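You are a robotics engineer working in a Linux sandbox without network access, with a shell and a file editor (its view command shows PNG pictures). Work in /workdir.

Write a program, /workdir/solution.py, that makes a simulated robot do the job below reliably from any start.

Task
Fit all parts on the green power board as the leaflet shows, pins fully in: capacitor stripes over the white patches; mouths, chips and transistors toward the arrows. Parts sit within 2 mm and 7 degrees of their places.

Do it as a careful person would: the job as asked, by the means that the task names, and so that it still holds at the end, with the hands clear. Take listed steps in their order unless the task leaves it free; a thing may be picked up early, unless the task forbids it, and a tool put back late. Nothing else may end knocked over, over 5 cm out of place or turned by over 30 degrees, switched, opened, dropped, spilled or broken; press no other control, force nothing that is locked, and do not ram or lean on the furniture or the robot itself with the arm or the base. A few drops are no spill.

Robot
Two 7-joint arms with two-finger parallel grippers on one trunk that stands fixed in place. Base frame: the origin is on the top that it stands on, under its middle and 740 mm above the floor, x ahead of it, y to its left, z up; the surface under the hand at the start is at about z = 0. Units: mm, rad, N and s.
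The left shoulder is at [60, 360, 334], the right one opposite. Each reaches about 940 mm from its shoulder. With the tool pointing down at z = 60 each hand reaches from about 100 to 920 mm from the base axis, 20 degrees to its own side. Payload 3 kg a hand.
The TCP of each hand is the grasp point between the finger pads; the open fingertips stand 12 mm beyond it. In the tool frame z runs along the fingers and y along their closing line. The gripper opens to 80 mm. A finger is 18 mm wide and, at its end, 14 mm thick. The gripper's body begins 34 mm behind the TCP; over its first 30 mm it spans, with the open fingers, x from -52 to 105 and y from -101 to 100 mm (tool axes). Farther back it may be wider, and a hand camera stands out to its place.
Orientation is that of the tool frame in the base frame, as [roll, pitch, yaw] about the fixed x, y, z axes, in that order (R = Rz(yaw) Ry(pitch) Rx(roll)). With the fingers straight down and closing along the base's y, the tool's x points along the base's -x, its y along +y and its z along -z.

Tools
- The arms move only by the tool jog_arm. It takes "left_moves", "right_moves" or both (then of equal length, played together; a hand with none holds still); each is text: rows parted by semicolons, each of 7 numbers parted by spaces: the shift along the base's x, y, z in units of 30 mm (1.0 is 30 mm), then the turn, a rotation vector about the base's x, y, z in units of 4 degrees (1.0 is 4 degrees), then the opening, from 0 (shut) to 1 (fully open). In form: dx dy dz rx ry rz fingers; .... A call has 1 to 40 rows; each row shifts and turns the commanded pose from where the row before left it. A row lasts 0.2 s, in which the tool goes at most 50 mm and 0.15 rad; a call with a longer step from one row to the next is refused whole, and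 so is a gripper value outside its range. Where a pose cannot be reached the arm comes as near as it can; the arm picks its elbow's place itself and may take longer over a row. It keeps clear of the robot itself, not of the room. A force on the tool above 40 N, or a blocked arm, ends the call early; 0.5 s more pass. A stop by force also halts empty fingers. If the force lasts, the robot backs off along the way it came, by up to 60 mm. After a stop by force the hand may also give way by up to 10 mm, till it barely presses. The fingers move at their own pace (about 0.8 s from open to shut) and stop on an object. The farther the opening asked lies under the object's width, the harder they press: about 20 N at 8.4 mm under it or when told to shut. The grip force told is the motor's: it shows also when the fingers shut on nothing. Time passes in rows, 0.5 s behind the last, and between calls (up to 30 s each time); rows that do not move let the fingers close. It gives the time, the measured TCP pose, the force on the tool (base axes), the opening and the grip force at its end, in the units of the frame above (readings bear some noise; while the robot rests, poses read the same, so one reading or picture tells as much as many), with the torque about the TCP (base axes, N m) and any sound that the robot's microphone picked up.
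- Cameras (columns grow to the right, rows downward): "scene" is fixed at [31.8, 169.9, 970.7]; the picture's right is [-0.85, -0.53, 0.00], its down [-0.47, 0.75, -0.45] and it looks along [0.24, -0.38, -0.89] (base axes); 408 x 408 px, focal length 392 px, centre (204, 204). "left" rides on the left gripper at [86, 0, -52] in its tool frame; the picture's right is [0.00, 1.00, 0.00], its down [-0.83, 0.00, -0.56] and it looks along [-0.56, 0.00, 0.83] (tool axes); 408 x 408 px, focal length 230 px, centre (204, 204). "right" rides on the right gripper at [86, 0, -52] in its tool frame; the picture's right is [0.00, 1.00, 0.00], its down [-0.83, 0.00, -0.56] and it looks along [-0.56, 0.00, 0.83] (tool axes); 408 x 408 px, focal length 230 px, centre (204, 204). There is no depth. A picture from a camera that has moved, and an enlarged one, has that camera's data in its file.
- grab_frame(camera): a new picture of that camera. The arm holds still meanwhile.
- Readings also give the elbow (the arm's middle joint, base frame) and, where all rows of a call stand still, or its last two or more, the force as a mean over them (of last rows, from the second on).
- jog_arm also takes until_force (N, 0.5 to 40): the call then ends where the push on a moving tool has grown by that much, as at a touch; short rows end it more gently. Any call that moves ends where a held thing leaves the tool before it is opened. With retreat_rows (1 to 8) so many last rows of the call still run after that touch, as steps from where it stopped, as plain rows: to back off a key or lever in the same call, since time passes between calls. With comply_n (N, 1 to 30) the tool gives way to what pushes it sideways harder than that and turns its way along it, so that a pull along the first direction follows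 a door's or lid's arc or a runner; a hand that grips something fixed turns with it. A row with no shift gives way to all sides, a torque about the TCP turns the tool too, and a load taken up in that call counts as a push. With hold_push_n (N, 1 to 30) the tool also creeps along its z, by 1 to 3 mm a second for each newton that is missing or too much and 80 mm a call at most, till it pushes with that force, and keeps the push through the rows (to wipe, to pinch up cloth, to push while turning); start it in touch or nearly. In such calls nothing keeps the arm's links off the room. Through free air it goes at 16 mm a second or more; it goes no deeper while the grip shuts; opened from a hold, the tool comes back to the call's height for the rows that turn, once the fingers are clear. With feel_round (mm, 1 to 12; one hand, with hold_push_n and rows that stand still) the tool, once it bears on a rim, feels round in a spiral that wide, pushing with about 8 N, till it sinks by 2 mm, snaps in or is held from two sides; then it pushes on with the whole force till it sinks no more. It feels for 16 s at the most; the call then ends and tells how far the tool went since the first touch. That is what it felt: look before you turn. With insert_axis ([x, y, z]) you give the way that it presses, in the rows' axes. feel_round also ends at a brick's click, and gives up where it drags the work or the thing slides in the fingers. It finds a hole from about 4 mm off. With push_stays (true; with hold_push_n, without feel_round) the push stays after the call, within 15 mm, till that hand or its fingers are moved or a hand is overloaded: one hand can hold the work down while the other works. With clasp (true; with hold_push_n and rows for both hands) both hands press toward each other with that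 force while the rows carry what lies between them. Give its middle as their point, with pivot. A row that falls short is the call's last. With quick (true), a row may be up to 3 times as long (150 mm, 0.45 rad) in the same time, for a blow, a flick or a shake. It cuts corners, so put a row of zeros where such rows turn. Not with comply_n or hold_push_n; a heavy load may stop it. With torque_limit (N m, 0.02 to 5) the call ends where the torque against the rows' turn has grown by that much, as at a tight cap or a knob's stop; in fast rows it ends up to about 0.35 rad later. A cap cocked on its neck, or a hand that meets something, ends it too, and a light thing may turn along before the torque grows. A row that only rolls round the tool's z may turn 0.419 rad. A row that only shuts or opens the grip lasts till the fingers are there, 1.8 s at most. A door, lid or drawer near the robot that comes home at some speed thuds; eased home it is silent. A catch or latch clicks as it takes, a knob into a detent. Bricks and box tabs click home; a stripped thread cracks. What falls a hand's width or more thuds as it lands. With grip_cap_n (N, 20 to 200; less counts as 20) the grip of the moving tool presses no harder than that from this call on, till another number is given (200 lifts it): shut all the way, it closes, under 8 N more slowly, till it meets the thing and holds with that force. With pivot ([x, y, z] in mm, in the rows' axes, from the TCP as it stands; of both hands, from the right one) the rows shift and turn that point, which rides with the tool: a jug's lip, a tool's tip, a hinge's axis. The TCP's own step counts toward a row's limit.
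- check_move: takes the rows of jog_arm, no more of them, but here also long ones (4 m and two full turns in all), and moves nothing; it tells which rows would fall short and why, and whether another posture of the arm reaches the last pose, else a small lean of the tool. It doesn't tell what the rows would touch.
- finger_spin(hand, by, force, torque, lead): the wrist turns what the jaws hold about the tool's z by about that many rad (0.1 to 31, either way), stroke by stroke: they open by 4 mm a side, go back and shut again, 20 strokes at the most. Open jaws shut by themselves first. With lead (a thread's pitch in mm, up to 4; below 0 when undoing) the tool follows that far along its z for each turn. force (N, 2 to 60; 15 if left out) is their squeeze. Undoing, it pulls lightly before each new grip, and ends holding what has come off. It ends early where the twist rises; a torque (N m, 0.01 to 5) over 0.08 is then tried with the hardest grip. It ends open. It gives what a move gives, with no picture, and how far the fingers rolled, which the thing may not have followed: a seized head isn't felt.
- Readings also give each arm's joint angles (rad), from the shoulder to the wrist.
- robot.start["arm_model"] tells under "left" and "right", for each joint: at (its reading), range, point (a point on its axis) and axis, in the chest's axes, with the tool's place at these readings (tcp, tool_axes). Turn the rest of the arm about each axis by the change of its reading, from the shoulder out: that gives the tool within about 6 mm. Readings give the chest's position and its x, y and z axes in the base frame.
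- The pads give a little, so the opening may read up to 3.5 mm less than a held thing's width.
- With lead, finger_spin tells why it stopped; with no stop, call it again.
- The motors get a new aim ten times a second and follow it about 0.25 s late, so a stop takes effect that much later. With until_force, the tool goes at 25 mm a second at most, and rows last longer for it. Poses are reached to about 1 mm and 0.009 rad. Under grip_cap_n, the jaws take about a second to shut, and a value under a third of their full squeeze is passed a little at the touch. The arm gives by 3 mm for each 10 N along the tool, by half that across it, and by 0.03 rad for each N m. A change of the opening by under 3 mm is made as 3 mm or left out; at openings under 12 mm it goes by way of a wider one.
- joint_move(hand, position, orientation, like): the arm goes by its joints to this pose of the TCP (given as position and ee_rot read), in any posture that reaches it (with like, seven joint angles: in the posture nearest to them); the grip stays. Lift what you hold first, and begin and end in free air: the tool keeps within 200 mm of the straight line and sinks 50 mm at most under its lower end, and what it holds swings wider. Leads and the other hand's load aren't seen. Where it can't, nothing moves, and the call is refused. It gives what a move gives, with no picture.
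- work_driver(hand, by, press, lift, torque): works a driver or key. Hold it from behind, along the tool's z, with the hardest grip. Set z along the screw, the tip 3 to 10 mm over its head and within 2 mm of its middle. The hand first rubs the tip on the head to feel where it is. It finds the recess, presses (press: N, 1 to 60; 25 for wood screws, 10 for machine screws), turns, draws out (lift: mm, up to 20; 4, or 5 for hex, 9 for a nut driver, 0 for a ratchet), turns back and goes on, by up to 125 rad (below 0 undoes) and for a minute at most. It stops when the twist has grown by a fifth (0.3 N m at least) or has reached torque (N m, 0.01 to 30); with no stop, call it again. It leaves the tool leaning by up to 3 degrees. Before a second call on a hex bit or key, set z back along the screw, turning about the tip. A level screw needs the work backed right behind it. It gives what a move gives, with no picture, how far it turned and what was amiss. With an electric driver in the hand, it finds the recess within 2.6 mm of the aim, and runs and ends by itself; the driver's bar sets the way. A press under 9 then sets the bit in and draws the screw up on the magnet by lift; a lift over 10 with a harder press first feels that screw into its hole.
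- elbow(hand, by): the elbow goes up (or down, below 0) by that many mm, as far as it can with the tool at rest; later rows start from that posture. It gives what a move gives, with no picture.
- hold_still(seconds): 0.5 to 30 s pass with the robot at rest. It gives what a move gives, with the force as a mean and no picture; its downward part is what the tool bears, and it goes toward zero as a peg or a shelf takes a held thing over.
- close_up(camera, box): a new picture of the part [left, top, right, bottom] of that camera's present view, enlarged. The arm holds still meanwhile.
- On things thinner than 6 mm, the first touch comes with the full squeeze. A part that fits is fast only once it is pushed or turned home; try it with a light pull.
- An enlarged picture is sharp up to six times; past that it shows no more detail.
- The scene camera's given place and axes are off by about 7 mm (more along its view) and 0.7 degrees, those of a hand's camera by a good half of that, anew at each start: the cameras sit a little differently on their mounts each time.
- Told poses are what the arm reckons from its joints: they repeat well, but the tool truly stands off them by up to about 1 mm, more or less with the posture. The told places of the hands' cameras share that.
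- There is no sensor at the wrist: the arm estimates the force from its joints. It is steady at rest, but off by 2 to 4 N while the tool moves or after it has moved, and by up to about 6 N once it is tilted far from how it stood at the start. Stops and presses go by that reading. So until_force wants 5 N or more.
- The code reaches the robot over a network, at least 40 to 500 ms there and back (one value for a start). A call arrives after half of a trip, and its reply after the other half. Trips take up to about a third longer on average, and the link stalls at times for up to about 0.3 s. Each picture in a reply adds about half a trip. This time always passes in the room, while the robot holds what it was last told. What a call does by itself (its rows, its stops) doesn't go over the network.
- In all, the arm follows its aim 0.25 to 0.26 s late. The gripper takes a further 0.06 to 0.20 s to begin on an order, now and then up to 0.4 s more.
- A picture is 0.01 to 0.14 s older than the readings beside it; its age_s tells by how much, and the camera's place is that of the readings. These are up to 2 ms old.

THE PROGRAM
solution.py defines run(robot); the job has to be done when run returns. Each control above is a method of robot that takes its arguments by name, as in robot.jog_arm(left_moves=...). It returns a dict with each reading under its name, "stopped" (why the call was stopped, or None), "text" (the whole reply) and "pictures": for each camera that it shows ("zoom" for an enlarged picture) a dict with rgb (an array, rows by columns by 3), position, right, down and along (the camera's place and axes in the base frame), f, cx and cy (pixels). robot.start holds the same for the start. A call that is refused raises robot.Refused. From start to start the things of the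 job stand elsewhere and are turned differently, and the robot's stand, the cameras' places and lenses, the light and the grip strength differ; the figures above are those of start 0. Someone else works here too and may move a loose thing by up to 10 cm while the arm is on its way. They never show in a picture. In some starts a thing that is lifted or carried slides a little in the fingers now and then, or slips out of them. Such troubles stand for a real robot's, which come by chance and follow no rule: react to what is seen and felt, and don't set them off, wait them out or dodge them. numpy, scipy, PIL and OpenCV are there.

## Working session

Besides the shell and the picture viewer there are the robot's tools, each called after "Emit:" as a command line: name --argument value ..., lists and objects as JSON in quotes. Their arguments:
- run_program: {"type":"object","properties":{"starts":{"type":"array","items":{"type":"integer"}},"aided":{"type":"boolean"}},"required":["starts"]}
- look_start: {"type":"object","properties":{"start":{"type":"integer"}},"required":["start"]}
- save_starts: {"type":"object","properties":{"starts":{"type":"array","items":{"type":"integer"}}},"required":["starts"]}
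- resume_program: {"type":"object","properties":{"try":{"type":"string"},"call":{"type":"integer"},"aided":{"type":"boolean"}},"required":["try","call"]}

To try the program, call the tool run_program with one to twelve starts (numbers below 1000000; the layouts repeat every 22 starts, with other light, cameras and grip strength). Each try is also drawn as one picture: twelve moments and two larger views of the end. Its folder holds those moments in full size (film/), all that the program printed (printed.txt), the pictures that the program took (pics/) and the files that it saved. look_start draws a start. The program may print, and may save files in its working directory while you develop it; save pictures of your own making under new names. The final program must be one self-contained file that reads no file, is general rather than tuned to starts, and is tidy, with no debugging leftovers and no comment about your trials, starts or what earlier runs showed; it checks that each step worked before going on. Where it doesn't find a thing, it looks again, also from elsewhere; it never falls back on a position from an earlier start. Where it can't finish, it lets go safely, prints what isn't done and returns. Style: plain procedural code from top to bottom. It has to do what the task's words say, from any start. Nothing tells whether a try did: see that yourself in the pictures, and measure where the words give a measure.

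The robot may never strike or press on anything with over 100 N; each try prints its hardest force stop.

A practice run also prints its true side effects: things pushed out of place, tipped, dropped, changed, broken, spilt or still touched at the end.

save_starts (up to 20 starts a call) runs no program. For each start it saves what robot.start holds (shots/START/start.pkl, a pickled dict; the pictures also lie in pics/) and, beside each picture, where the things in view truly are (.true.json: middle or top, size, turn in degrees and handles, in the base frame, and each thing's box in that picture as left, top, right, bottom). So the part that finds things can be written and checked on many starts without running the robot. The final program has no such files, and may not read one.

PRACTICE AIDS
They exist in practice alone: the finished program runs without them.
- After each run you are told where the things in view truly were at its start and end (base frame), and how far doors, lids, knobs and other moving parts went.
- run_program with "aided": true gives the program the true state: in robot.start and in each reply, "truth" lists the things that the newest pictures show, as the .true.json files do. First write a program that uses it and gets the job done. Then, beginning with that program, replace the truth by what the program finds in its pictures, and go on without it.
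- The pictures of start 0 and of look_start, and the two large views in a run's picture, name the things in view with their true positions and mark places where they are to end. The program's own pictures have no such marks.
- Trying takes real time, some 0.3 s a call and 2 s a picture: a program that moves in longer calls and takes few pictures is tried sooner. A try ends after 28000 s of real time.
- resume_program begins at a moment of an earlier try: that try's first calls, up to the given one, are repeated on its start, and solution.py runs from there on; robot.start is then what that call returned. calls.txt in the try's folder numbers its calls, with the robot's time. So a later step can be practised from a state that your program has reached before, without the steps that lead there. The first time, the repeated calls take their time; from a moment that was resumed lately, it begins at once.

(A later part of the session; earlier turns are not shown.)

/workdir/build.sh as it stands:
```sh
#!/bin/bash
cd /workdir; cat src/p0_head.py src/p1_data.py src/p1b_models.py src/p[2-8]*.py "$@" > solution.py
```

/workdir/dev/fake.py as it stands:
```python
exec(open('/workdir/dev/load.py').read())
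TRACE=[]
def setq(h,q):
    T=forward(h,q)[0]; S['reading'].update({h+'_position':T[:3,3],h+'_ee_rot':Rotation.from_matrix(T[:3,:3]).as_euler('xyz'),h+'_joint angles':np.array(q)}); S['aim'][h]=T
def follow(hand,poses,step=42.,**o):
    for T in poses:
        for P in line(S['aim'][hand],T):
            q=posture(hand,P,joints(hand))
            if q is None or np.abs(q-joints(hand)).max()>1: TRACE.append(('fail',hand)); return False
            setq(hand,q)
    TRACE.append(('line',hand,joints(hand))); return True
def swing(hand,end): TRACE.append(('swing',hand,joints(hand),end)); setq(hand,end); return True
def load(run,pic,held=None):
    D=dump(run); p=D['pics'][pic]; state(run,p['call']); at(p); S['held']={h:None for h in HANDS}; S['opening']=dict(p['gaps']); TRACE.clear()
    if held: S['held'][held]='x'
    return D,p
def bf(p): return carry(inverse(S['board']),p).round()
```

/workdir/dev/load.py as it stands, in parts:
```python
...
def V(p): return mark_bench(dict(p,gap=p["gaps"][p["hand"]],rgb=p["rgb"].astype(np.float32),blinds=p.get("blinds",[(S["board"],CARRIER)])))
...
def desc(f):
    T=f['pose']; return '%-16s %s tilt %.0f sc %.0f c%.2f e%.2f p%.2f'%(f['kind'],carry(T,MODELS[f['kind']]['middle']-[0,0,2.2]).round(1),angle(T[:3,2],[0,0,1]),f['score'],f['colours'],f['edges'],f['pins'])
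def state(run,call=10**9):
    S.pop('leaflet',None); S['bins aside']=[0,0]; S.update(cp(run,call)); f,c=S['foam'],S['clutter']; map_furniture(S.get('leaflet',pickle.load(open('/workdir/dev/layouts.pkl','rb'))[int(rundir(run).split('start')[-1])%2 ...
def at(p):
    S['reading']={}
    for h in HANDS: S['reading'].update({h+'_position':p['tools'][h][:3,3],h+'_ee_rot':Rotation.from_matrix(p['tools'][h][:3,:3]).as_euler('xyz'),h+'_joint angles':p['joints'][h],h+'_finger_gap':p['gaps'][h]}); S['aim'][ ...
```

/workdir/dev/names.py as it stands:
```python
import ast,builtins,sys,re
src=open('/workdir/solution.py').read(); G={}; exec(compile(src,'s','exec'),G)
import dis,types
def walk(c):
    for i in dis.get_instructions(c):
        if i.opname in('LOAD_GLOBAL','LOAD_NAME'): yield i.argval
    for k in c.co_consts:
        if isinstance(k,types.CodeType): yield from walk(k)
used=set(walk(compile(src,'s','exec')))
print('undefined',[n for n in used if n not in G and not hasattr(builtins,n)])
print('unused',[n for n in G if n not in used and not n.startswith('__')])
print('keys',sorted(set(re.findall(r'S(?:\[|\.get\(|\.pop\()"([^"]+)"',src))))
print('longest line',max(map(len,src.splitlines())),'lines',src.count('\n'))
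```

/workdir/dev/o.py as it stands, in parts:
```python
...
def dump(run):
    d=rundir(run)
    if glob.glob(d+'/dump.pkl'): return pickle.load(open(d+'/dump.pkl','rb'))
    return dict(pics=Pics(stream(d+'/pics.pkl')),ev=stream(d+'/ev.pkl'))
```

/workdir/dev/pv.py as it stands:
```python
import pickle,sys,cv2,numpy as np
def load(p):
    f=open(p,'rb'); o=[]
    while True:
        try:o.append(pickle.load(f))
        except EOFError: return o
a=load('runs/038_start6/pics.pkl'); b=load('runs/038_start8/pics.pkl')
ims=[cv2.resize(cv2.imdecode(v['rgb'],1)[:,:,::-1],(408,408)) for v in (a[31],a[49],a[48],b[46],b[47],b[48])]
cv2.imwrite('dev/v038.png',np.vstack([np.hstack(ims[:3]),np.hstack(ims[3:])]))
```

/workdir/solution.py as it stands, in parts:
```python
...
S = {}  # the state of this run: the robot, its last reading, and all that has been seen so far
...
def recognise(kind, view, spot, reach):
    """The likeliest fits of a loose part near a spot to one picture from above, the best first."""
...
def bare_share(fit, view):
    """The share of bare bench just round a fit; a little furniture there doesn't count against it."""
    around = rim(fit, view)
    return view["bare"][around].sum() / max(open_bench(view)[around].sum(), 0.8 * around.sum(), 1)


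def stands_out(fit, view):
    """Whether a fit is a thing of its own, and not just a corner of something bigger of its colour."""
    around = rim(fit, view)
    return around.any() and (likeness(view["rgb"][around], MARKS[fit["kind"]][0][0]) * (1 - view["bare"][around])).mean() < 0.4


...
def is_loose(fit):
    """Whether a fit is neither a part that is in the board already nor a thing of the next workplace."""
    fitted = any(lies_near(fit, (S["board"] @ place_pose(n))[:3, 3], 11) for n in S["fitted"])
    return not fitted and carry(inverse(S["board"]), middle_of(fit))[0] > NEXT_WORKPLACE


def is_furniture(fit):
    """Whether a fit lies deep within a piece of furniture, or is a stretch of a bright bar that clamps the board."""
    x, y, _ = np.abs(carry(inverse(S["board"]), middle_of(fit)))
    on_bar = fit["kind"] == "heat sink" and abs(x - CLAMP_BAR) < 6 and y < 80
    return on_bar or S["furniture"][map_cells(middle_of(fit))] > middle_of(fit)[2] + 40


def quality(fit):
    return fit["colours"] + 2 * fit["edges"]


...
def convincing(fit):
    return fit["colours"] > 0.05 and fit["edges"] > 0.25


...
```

View /workdir/dev/v038.png

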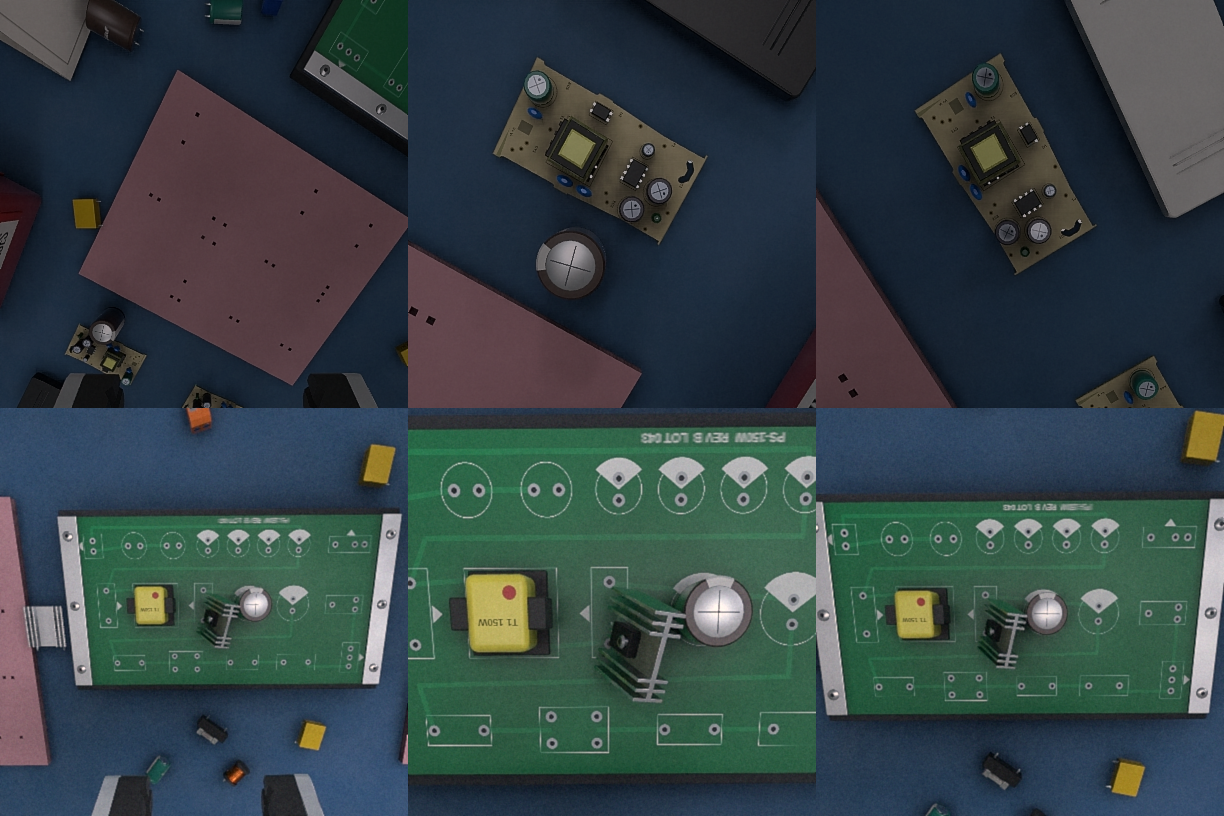

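View /workdir/runs/036_start110/film.png

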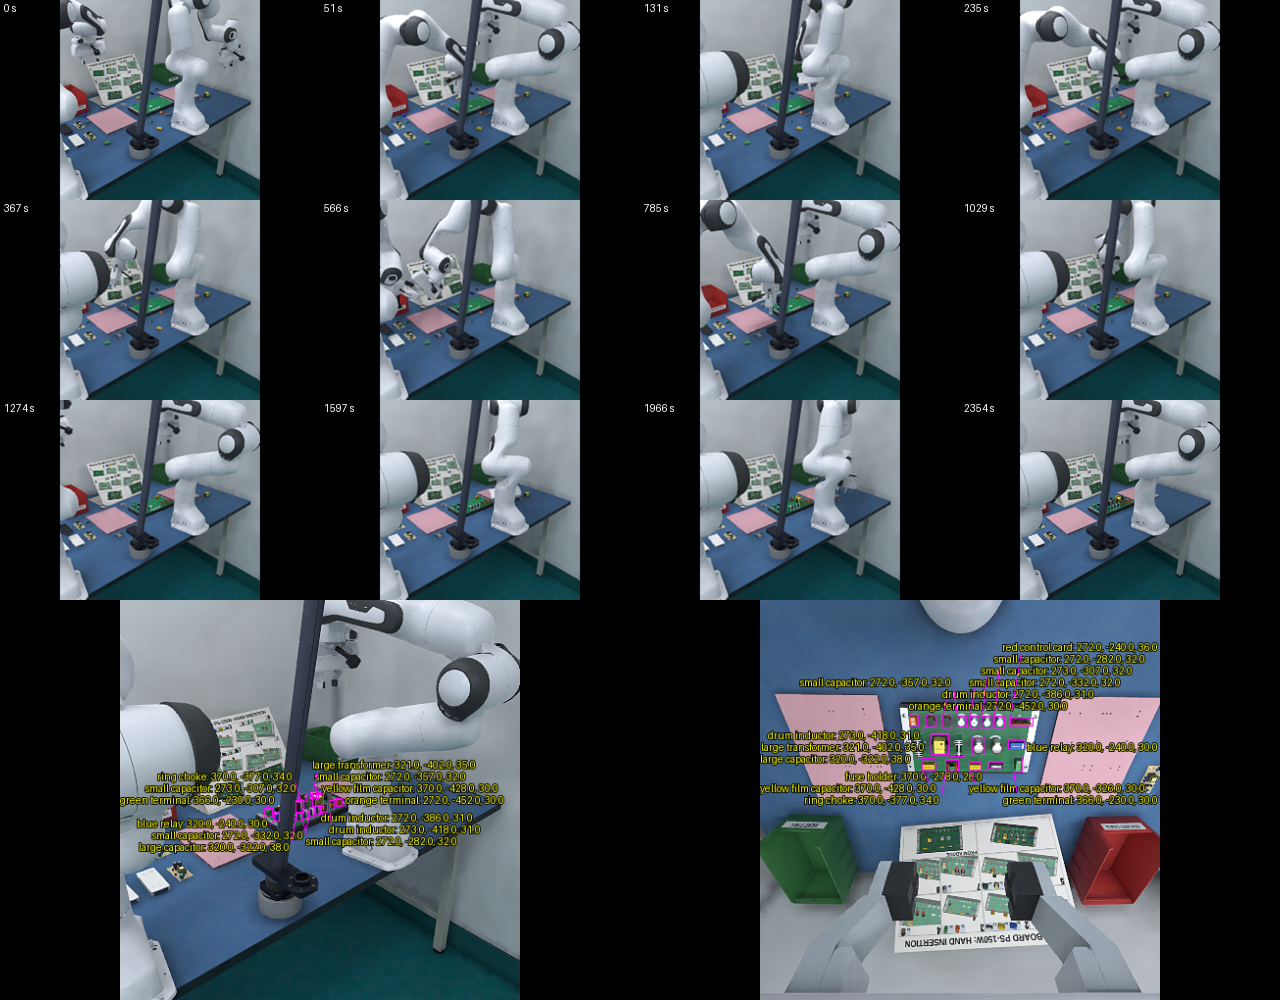

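```bash
cd /workdir; grep -n "def recognise" -A42 solution.py; grep -n "def convincing" -A8 solution.py; grep -n "def quality" -A4 solution.py; grep -n "def is_loose" -A14 solution.py; grep -n "def stands_out" -A14 solution.py; sed -n 225,262p src/p6_survey.py; ls -t dev | head -8
```

```text
1212:def recognise(kind, view, spot, reach):
1213-    """The likeliest fits of a loose part near a spot to one picture from above, the best first."""
1214-    eye, fits = view["camera"][:3, 3], []
1215-    for groups, count in ((RESTING, 4), (LEANING, 8)):
1216-        rough = match_templates(kind, view, spot, reach, groups)[:count]
1217-        some = [refine(kind, set_down(kind, T, eye), [view], trust=ON_BENCH) for _, T in rough]
1218-        fits += [best_twin(f, [view], trust=ON_BENCH) for f in sorted(some, key=lambda f: -f["score"])[:2]]
1219-    return sorted(fits, key=merit, reverse=True)
1220-
1221-# ---------------------------------------------------------------- looking for the loose parts
1222-
1223-SURVEY = [(-390, -160), (-390, 150), (-130, 150), (-130, -160), (130, -160), (130, 150), (390, 150), (390, -160)]
1224-FARTHER = [(-620, -160), (-620, 150), (-280, 300), (0, 0), (280, 300), (500, 0), (280, -330), (0, -300), (-280, -330)]
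1225-FROM_ABOVE = [(400, 90), (400, 70), (330, 60)]  # distances and elevations of the camera
1226-FROM_ASIDE = [(340, 65), (340, 55), (300, 90)]
1227-FROM_NEAR = [(230, 90), (230, 75), (320, 90), (320, 70), (230, 60), (400, 60)]
1228-
1229-
1230-def pixel_grid(view):
1231-    return np.stack(np.meshgrid(*[np.arange(len(view["rgb"]))] * 2), -1)
1232-
1233-
1234-def open_bench(view):
1235-    """The pixels of a picture in which neither furniture nor the hand's own fingers hide the bench."""
1236-    pixels, fingers = pixel_grid(view), np.zeros(view["bare"].shape, np.uint8)
1237-    for side in (1, -1):
1238-        boxes = [(-13, 13, -3, 21, -15, 15), (-16, 16, 5, 55, -40, -15)]
1239-        corners = np.vstack([block("black", b[0:2], b[2:4], b[4:6])[1] for b in boxes]) + [0, view["gap"] / 2, 0]
1240-        outline = np.rint(project(view, carry(view["tool"], corners * [1, side, 1]))).astype(np.int32)
1241-        cv2.fillConvexPoly(fingers, cv2.convexHull(outline), 1)
1242-    hidden = [S["furniture"][map_cells(on_level(view, pixels, z))] > z for z in (10, 20, 45, 75, 100, 128, 180)]
1243-    return ~np.any(hidden, axis=0) & (fingers == 0)
1244-
1245-
1246-def things_in(view):
1247-    """The pixels that show neither mat nor foam, without specks, seams and the holes in the foam."""
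1248-    scale = view["f"] / view["camera"][2, 3]
1249-    mask = cv2.morphologyEx((view["bare"] < 0.3).astype(np.uint8), cv2.MORPH_CLOSE, disc(0.7 * scale))
1250-    return cv2.morphologyEx(mask, cv2.MORPH_OPEN, disc(2.8 * scale))
1251-
1252-
1253-def silhouette(fit, view, margin):
1254-    """The pixels of a fitted part, and those within a margin of it."""
1357:def convincing(fit):
1358-    return fit["colours"] > 0.05 and fit["edges"] > 0.25
1359-
1360-
1361-def take_stock(view, kinds):
1362-    """Notes what a picture from above shows: foam, things in the way, and parts of these kinds."""
1363-    note_bench(view)
1364-    S["seen"] = sort_out(S["seen"] + spot_parts(view, kinds))
1365-    map_heights()
1343:def quality(fit):
1344-    return fit["colours"] + 2 * fit["edges"]
1345-
1346-
1347-def sort_out(fits):
1330:def is_loose(fit):
1331-    """Whether a fit is neither a part that is in the board already nor a thing of the next workplace."""
1332-    fitted = any(lies_near(fit, (S["board"] @ place_pose(n))[:3, 3], 11) for n in S["fitted"])
1333-    return not fitted and carry(inverse(S["board"]), middle_of(fit))[0] > NEXT_WORKPLACE
1334-
1335-
1336-def is_furniture(fit):
1337-    """Whether a fit lies deep within a piece of furniture, or is a stretch of a bright bar that clamps the board."""
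1338-    x, y, _ = np.abs(carry(inverse(S["board"]), middle_of(fit)))
1339-    on_bar = fit["kind"] == "heat sink" and abs(x - CLAMP_BAR) < 6 and y < 80
1340-    return on_bar or S["furniture"][map_cells(middle_of(fit))] > middle_of(fit)[2] + 40
1341-
1342-
1343-def quality(fit):
1344-    return fit["colours"] + 2 * fit["edges"]
1271:def stands_out(fit, view):
1272-    """Whether a fit is a thing of its own, and not just a corner of something bigger of its colour."""
1273-    around = rim(fit, view)
1274-    return around.any() and (likeness(view["rgb"][around], MARKS[fit["kind"]][0][0]) * (1 - view["bare"][around])).mean() < 0.4
1275-
1276-
1277-def note_bench(view, without=None):
1278-    """Enters in the maps where a picture shows foam and loose things, leaving out the part of one fit."""
1279-    things, usable = things_in(view), open_bench(view).astype(np.uint8)
1280-    i, j = map_cells(on_level(view, [(0, 0), (0, 407), (407, 0), (407, 407)], 0))
1281-    i, j = np.meshgrid(np.arange(i.min(), i.max() + 1), np.arange(j.min(), j.max() + 1), indexing="ij")
1282-    cells = np.stack([i + MAP_CORNER[0], j + MAP_CORNER[1], np.full_like(i, FOAM_TOP)], -1)
1283-    pixels = project(view, carry(S["board"], cells))
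1284-    seen = sample(usable, pixels, cv2.BORDER_CONSTANT) > 0
1285-    known = seen & (sample(view["pads"] | (1 - things), pixels) > 0)
            missed.append(middle_of(candidate))
        if stage == 0 and missed:
            scan(missed[0], [kind], FROM_ASIDE[::-1])
        elif stage == 3:
            scan_board(kind)
            S["seen"] = sort_out(S["seen"] + S["doubted"])
        elif 0 < stage < 6:
            survey([kind], FARTHER if stage in (2, 5) else SURVEY, FROM_ABOVE if stage < 4 else FROM_ASIDE)
    return None
v038.png
pv.py
drop.py
t40.py
t39.py
t38.py
tidy037.py
t37.py
```

```bash
cd /workdir; f=$(ls -t dev/*.py | grep -v -E "pv.py|drop.py" | head -1); echo $f; cat $f; ls runs/038_start6 runs/038_start8; nproc
```

```text
dev/t40.py
exec(open('/workdir/dev/fake.py').read())
cv2.setNumThreads(1)
for a in sys.argv[1:]:
    run,ns=a.split(':'); D=dump(run)
    for n in map(int,ns.split(',')):
        p=D['pics'][n]; state(run,p['call']); at(p); v=V(p); S['fitted']=p['fitted']; S['doubted']=[]; e=[e for e in D['ev'] if e[0]=='examine' and e[6]==n][0]; c=e[1][0]
        look=lambda spot,r,stands: v if r==80 else None
        r=examine(c)
        print(run,n,middle_of(c).round(),'was',bool(e[2]),'->',r and desc(r[0][0])+' sur%.2f'%bare_share(r[0][0],v),'| doubted',[desc(f)+' sur%.2f'%bare_share(f,v) for f in S['doubted']],flush=True)
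runs/038_start6:
calls.txt
cp110.pkl
cp170.pkl
cp186.pkl
cp45.pkl
cp76.pkl
ev.pkl
film
film.png
log.txt
pics
pics.pkl
printed.txt
solution.py

runs/038_start8:
calls.txt
cp102.pkl
cp140.pkl
cp180.pkl
cp207.pkl
cp222.pkl
cp45.pkl
cp64.pkl
ev.pkl
film
film.png
log.txt
pics
pics.pkl
printed.txt
solution.py
2
```

```bash
cd /workdir; cat > dev/t41.py <<'E'
exec(open('/workdir/dev/fake.py').read())
cv2.setNumThreads(1)
run,n,kind,spot={'a':('038_start6',49,'large capacitor',[431,172,16]),'b':('038_start8',47,'heat sink',[320,-260,22])}[sys.argv[1]]
D=dump(run); p=D['pics'][n]; state(run,p['call']); at(p); v=V(p); S['fitted']=p['fitted']; S['doubted']=[]
print([x for x in p['truth'] if x['name']==kind])
spots=[(spot,16)]+([([433,199,12],60)] if sys.argv[1]=='a' else [([331,-251,42],16)])
for s,r in spots:
    fits=recognise(kind,v,np.array(s,float),r)
    for f in fits: print(s,r,desc(f),'conv',convincing(f),'q%.2f'%quality(f),'loose',is_loose(f),'out',stands_out(f,v),'furn',is_furniture(f),'bare%.2f'%bare_share(f,v),flush=True)
E
(OMP_NUM_THREADS=1 timeout 80 python3 dev/t41.py a > /tmp/a.txt 2>&1 & OMP_NUM_THREADS=1 timeout 80 python3 dev/t41.py b > /tmp/b.txt 2>&1; wait); cat /tmp/a.txt /tmp/b.txt; grep -n -E "^RESTING|^LEANING" -A2 solution.py; grep -n "def match_templates" -B45 -A32 solution.py
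```

```text
[{'name': 'large capacitor', 'centre': [321.0, -184.0, 38.0], 'size': [25.0, 25.0, 40.0], 'yaw': -89.0, 'tilt': 0, 'foot_top_z': [18.0, 58.0]}]
[431, 172, 16] 16 large capacitor  [429.8 170.9  15.7] tilt 4 sc 190 c0.92 e0.54 p0.00 conv True q2.01 loose True out True furn False bare1.00
[431, 172, 16] 16 large capacitor  [430.4 173.5  20.2] tilt 3 sc 150 c0.78 e0.39 p0.00 conv True q1.55 loose True out True furn False bare1.00
[431, 172, 16] 16 large capacitor  [431.4 166.6  19. ] tilt 18 sc 165 c0.72 e0.47 p0.00 conv True q1.67 loose True out True furn False bare1.00
[431, 172, 16] 16 large capacitor  [427.2 166.7  20.3] tilt 20 sc 144 c0.63 e0.40 p0.00 conv True q1.43 loose True out True furn False bare1.00
[433, 199, 12] 60 large capacitor  [435.2 217.5  12.2] tilt 89 sc 195 c0.69 e0.40 p0.01 conv True q1.49 loose True out True furn False bare0.50
[433, 199, 12] 60 large capacitor  [435.2 217.8  12.5] tilt 90 sc 189 c0.69 e0.32 p0.28 conv True q1.33 loose True out True furn False bare0.50
[433, 199, 12] 60 large capacitor  [432.8 216.9  17.3] tilt 111 sc 204 c0.66 e0.32 p0.46 conv True q1.30 loose True out True furn False bare0.46
[433, 199, 12] 60 large capacitor  [432.6 217.   17.2] tilt 112 sc 202 c0.66 e0.38 p0.07 conv True q1.43 loose True out True furn False bare0.46
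[]
[320, -260, 22] 16 heat sink        [ 335.1 -245.6   39.9] tilt 152 sc 84 c0.50 e0.26 p0.79 conv True q1.02 loose True out True furn False bare0.00
[320, -260, 22] 16 heat sink        [ 336.5 -244.    41.5] tilt 179 sc 66 c0.57 e0.32 p0.61 conv True q1.21 loose True out True furn False bare0.02
[320, -260, 22] 16 heat sink        [ 333.1 -246.5   43.9] tilt 20 sc 54 c0.46 e0.27 p0.00 conv True q1.00 loose True out True furn False bare0.01
[320, -260, 22] 16 heat sink        [ 334.5 -247.7   46.5] tilt 179 sc 25 c0.12 e0.25 p0.54 conv False q0.61 loose True out True furn False bare0.01
[331, -251, 42] 16 heat sink        [ 321.1 -232.8   38.8] tilt 90 sc 66 c0.43 e0.20 p0.22 conv False q0.82 loose True out True furn False bare0.01
[331, -251, 42] 16 heat sink        [ 321.3 -233.    38.9] tilt 91 sc 63 c0.41 e0.20 p0.20 conv False q0.80 loose True out True furn False bare0.02
[331, -251, 42] 16 heat sink        [ 324.6 -233.5   40.9] tilt 68 sc 65 c0.44 e0.19 p0.14 conv False q0.82 loose True out False furn False bare0.01
[331, -251, 42] 16 heat sink        [ 323.1 -237.    43.9] tilt 19 sc 40 c0.64 e0.24 p0.00 conv False q1.13 loose True out False furn False bare0.00
1130:RESTING = attitudes((0, 90, 180), 90)
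1131:LEANING = attitudes((20, 45, 70, 115, 150), 45)
1132-
1133-
1089-        rows = np.vstack(rows)
1090-        J, off, evidence = rows[:, :9], rows[:, 9], rows[:, 10]
1091-        pull, x = np.r_[difference(pose @ shift(*model["middle"]), prior), -wobble], np.zeros(9)
1092-        for scale in reach * np.array([1, 0.6, 0.4, 0.3]):
1093-            w = 4 * evidence / (1 + ((off - J @ x) / scale) ** 2) ** 2
1094-            x = np.linalg.solve(J.T * w @ J + np.diag(firm), J.T @ (w * off) + firm * pull)
1095-        pose = twist(x[3:6], middle + x[:3]) @ shift(*-middle) @ pose
1096-        wobble = wobble + x[6:]
1097-    return judge(kind, pose, views, wobble)
1098-
1099-
1100-def judge(kind, pose, views, wobble=np.zeros(3)):
1101-    """How well a pose explains the pictures: a sum, and the shares of colours, edges and pins that agree."""
1102-    model, colours, edges, pins = MODELS[kind], [], [], []
1103-    for view in views:
1104-        view, skin = shifted(view, wobble), model["skin"]
1105-        toward = unit(carry(inverse(pose), view["camera"][:3, 3]) - skin[:, :3])
1106-        facing = (toward * skin[:, 3:6]).sum(1)
1107-        mirrored = (2 * facing[:, None] * skin[:, 3:6] - toward) @ pose[:3, :3].T @ view.get("up", (0, 0, 1))
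1108-        telling = (facing > 0.1) & ((skin[:, 7] != MIRROR) | (mirrored > 0))  # bright metal that mirrors the bench isn't
1109-        skin, facing = skin[telling], facing[telling]
1110-        seen = in_sight(model, pose, view, skin[:, :3])
1111-        if seen.any():
1112-            pixels = project(view, carry(pose, skin[seen, :3]))[None]
1113-            gains = gain(sample(view["rgb"], pixels), sample(view["bare"], pixels), skin[seen, 7].astype(int))[0]
1114-            colours.append(np.c_[gains, (skin[:, 6] * facing)[seen]])
1115-        for found, measure in ((edges, measure_edges), (pins, measure_pins)):
1116-            m = measure(model, pose, view, 0.6)
1117-            found.append(m[:, 7] * np.exp(-0.5 * (m[:, 6] / 0.35) ** 2))
1118-    colours, edges, pins = np.vstack(colours + [[0, 1]]), np.concatenate(edges), np.concatenate(pins)
1119-    return dict(kind=kind, pose=pose, wobble=wobble, colours=np.average(colours[:, 0], weights=colours[:, 1]),
1120-                edges=edges.sum() / max(len(edges), 1), pins=pins.sum() / max(len(pins), 1),
1121-                score=0.3 * colours[:, 0] @ colours[:, 1] + (edges - 0.2).sum() + 4 * (pins - 0.3).sum())
1122-
1123-
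1124-def attitudes(tilts, step):
1125-    """Orientations of a part: a group with all headings for each side that may be up."""
1126-    return [[turn("z", heading) @ turn("x", tilt) @ turn("z", roll) for heading in range(0, 360, 15)] for tilt in tilts
1127-            for roll in (range(0, 360, step) if 0 < tilt < 180 else [0])]
1128-
1129-
1130-RESTING = attitudes((0, 90, 180), 90)
1131-LEANING = attitudes((20, 45, 70, 115, 150), 45)
1132-
1133-
1134:def match_templates(kind, view, spot, reach, groups):
1135-    """For each group of orientations the one, and the place near the spot, that suits a picture best."""
1136-    model, cell, half = MODELS[kind], 1.4, 22
1137-    eye = view["camera"][:3, 3]
1138-    depth, ahead = np.linalg.norm(spot - eye), unit(spot - eye)
1139-    right = unit(np.cross(view["camera"][:3, 1], ahead))
1140-    axes = np.array([right, np.cross(ahead, right), ahead])
1141-    steps = np.arange(-int(reach / cell) - half, int(reach / cell) + half + 1) * cell
1142-    plane = spot + np.stack(np.meshgrid(steps, steps), -1) @ axes[:2]
1143-    pixels = project(view, plane)
1144-    rgb = sample(cv2.GaussianBlur(view["rgb"], (0, 0), 0.25 * cell * view["f"] / depth), pixels)
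1145-    inside = ((pixels > 0) & (pixels < len(view["rgb"]))).all(2)
1146-    gains = {paint: (gain(rgb, sample(view["bare"], pixels), paint) * inside).astype(np.float32) for paint in set(model["paints"])}
1147-    found = []
1148-    for group in groups:
1149-        tries = []
1150-        for T in group:
1151-            R = axes @ T[:3, :3]
1152-            skin = model["skin"][model["skin"][:, 3:6] @ R[2] < 0.1]
1153-            p = (skin[:, :3] - model["middle"] - 0.4 * skin[:, 3:6]) @ R.T
1154-            order = np.argsort(-p[:, 2])
1155-            cells = np.rint(p[order, :2] / (1 + p[order, 2:] / depth) / cell).astype(int) + half
1156-            template = np.full((2 * half + 1,) * 2, -1)
1157-            template[cells[:, 1], cells[:, 0]] = skin[order, 7]
1158-            total = sum(cv2.matchTemplate(G, (template == paint).astype(np.float32), cv2.TM_CCORR) for paint, G in gains.items())
1159-            _, best, _, (i, j) = cv2.minMaxLoc(total)
1160-            tries.append((best, placed(T, plane[j + half, i + half]) @ shift(*-model["middle"])))
1161-        found.append(max(tries, key=lambda item: item[0]))
1162-    return sorted(found, key=lambda item: -item[0])
1163-
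1164-
1165-def set_down(kind, pose, eye):
1166-    """The pose moved along the line of sight till the part rests on the bench."""
```

```bash
cd /workdir; ./build.sh; cmp solution.py final_tidy.py && python3 -m py_compile solution.py && OMP_NUM_THREADS=1 python3 dev/names.py | head -2; grep -c -E "TESTDROP|TRUST_TRUTH|pickle|_wrap|truth" solution.py; tail -3 solution.py
```

```text
undefined []
unused ['run']
0
    clear_hands()
    for number in missing():
        print("Not fitted: part %d of the leaflet, a %s." % (number + 1, PLACES[number][0]))
```

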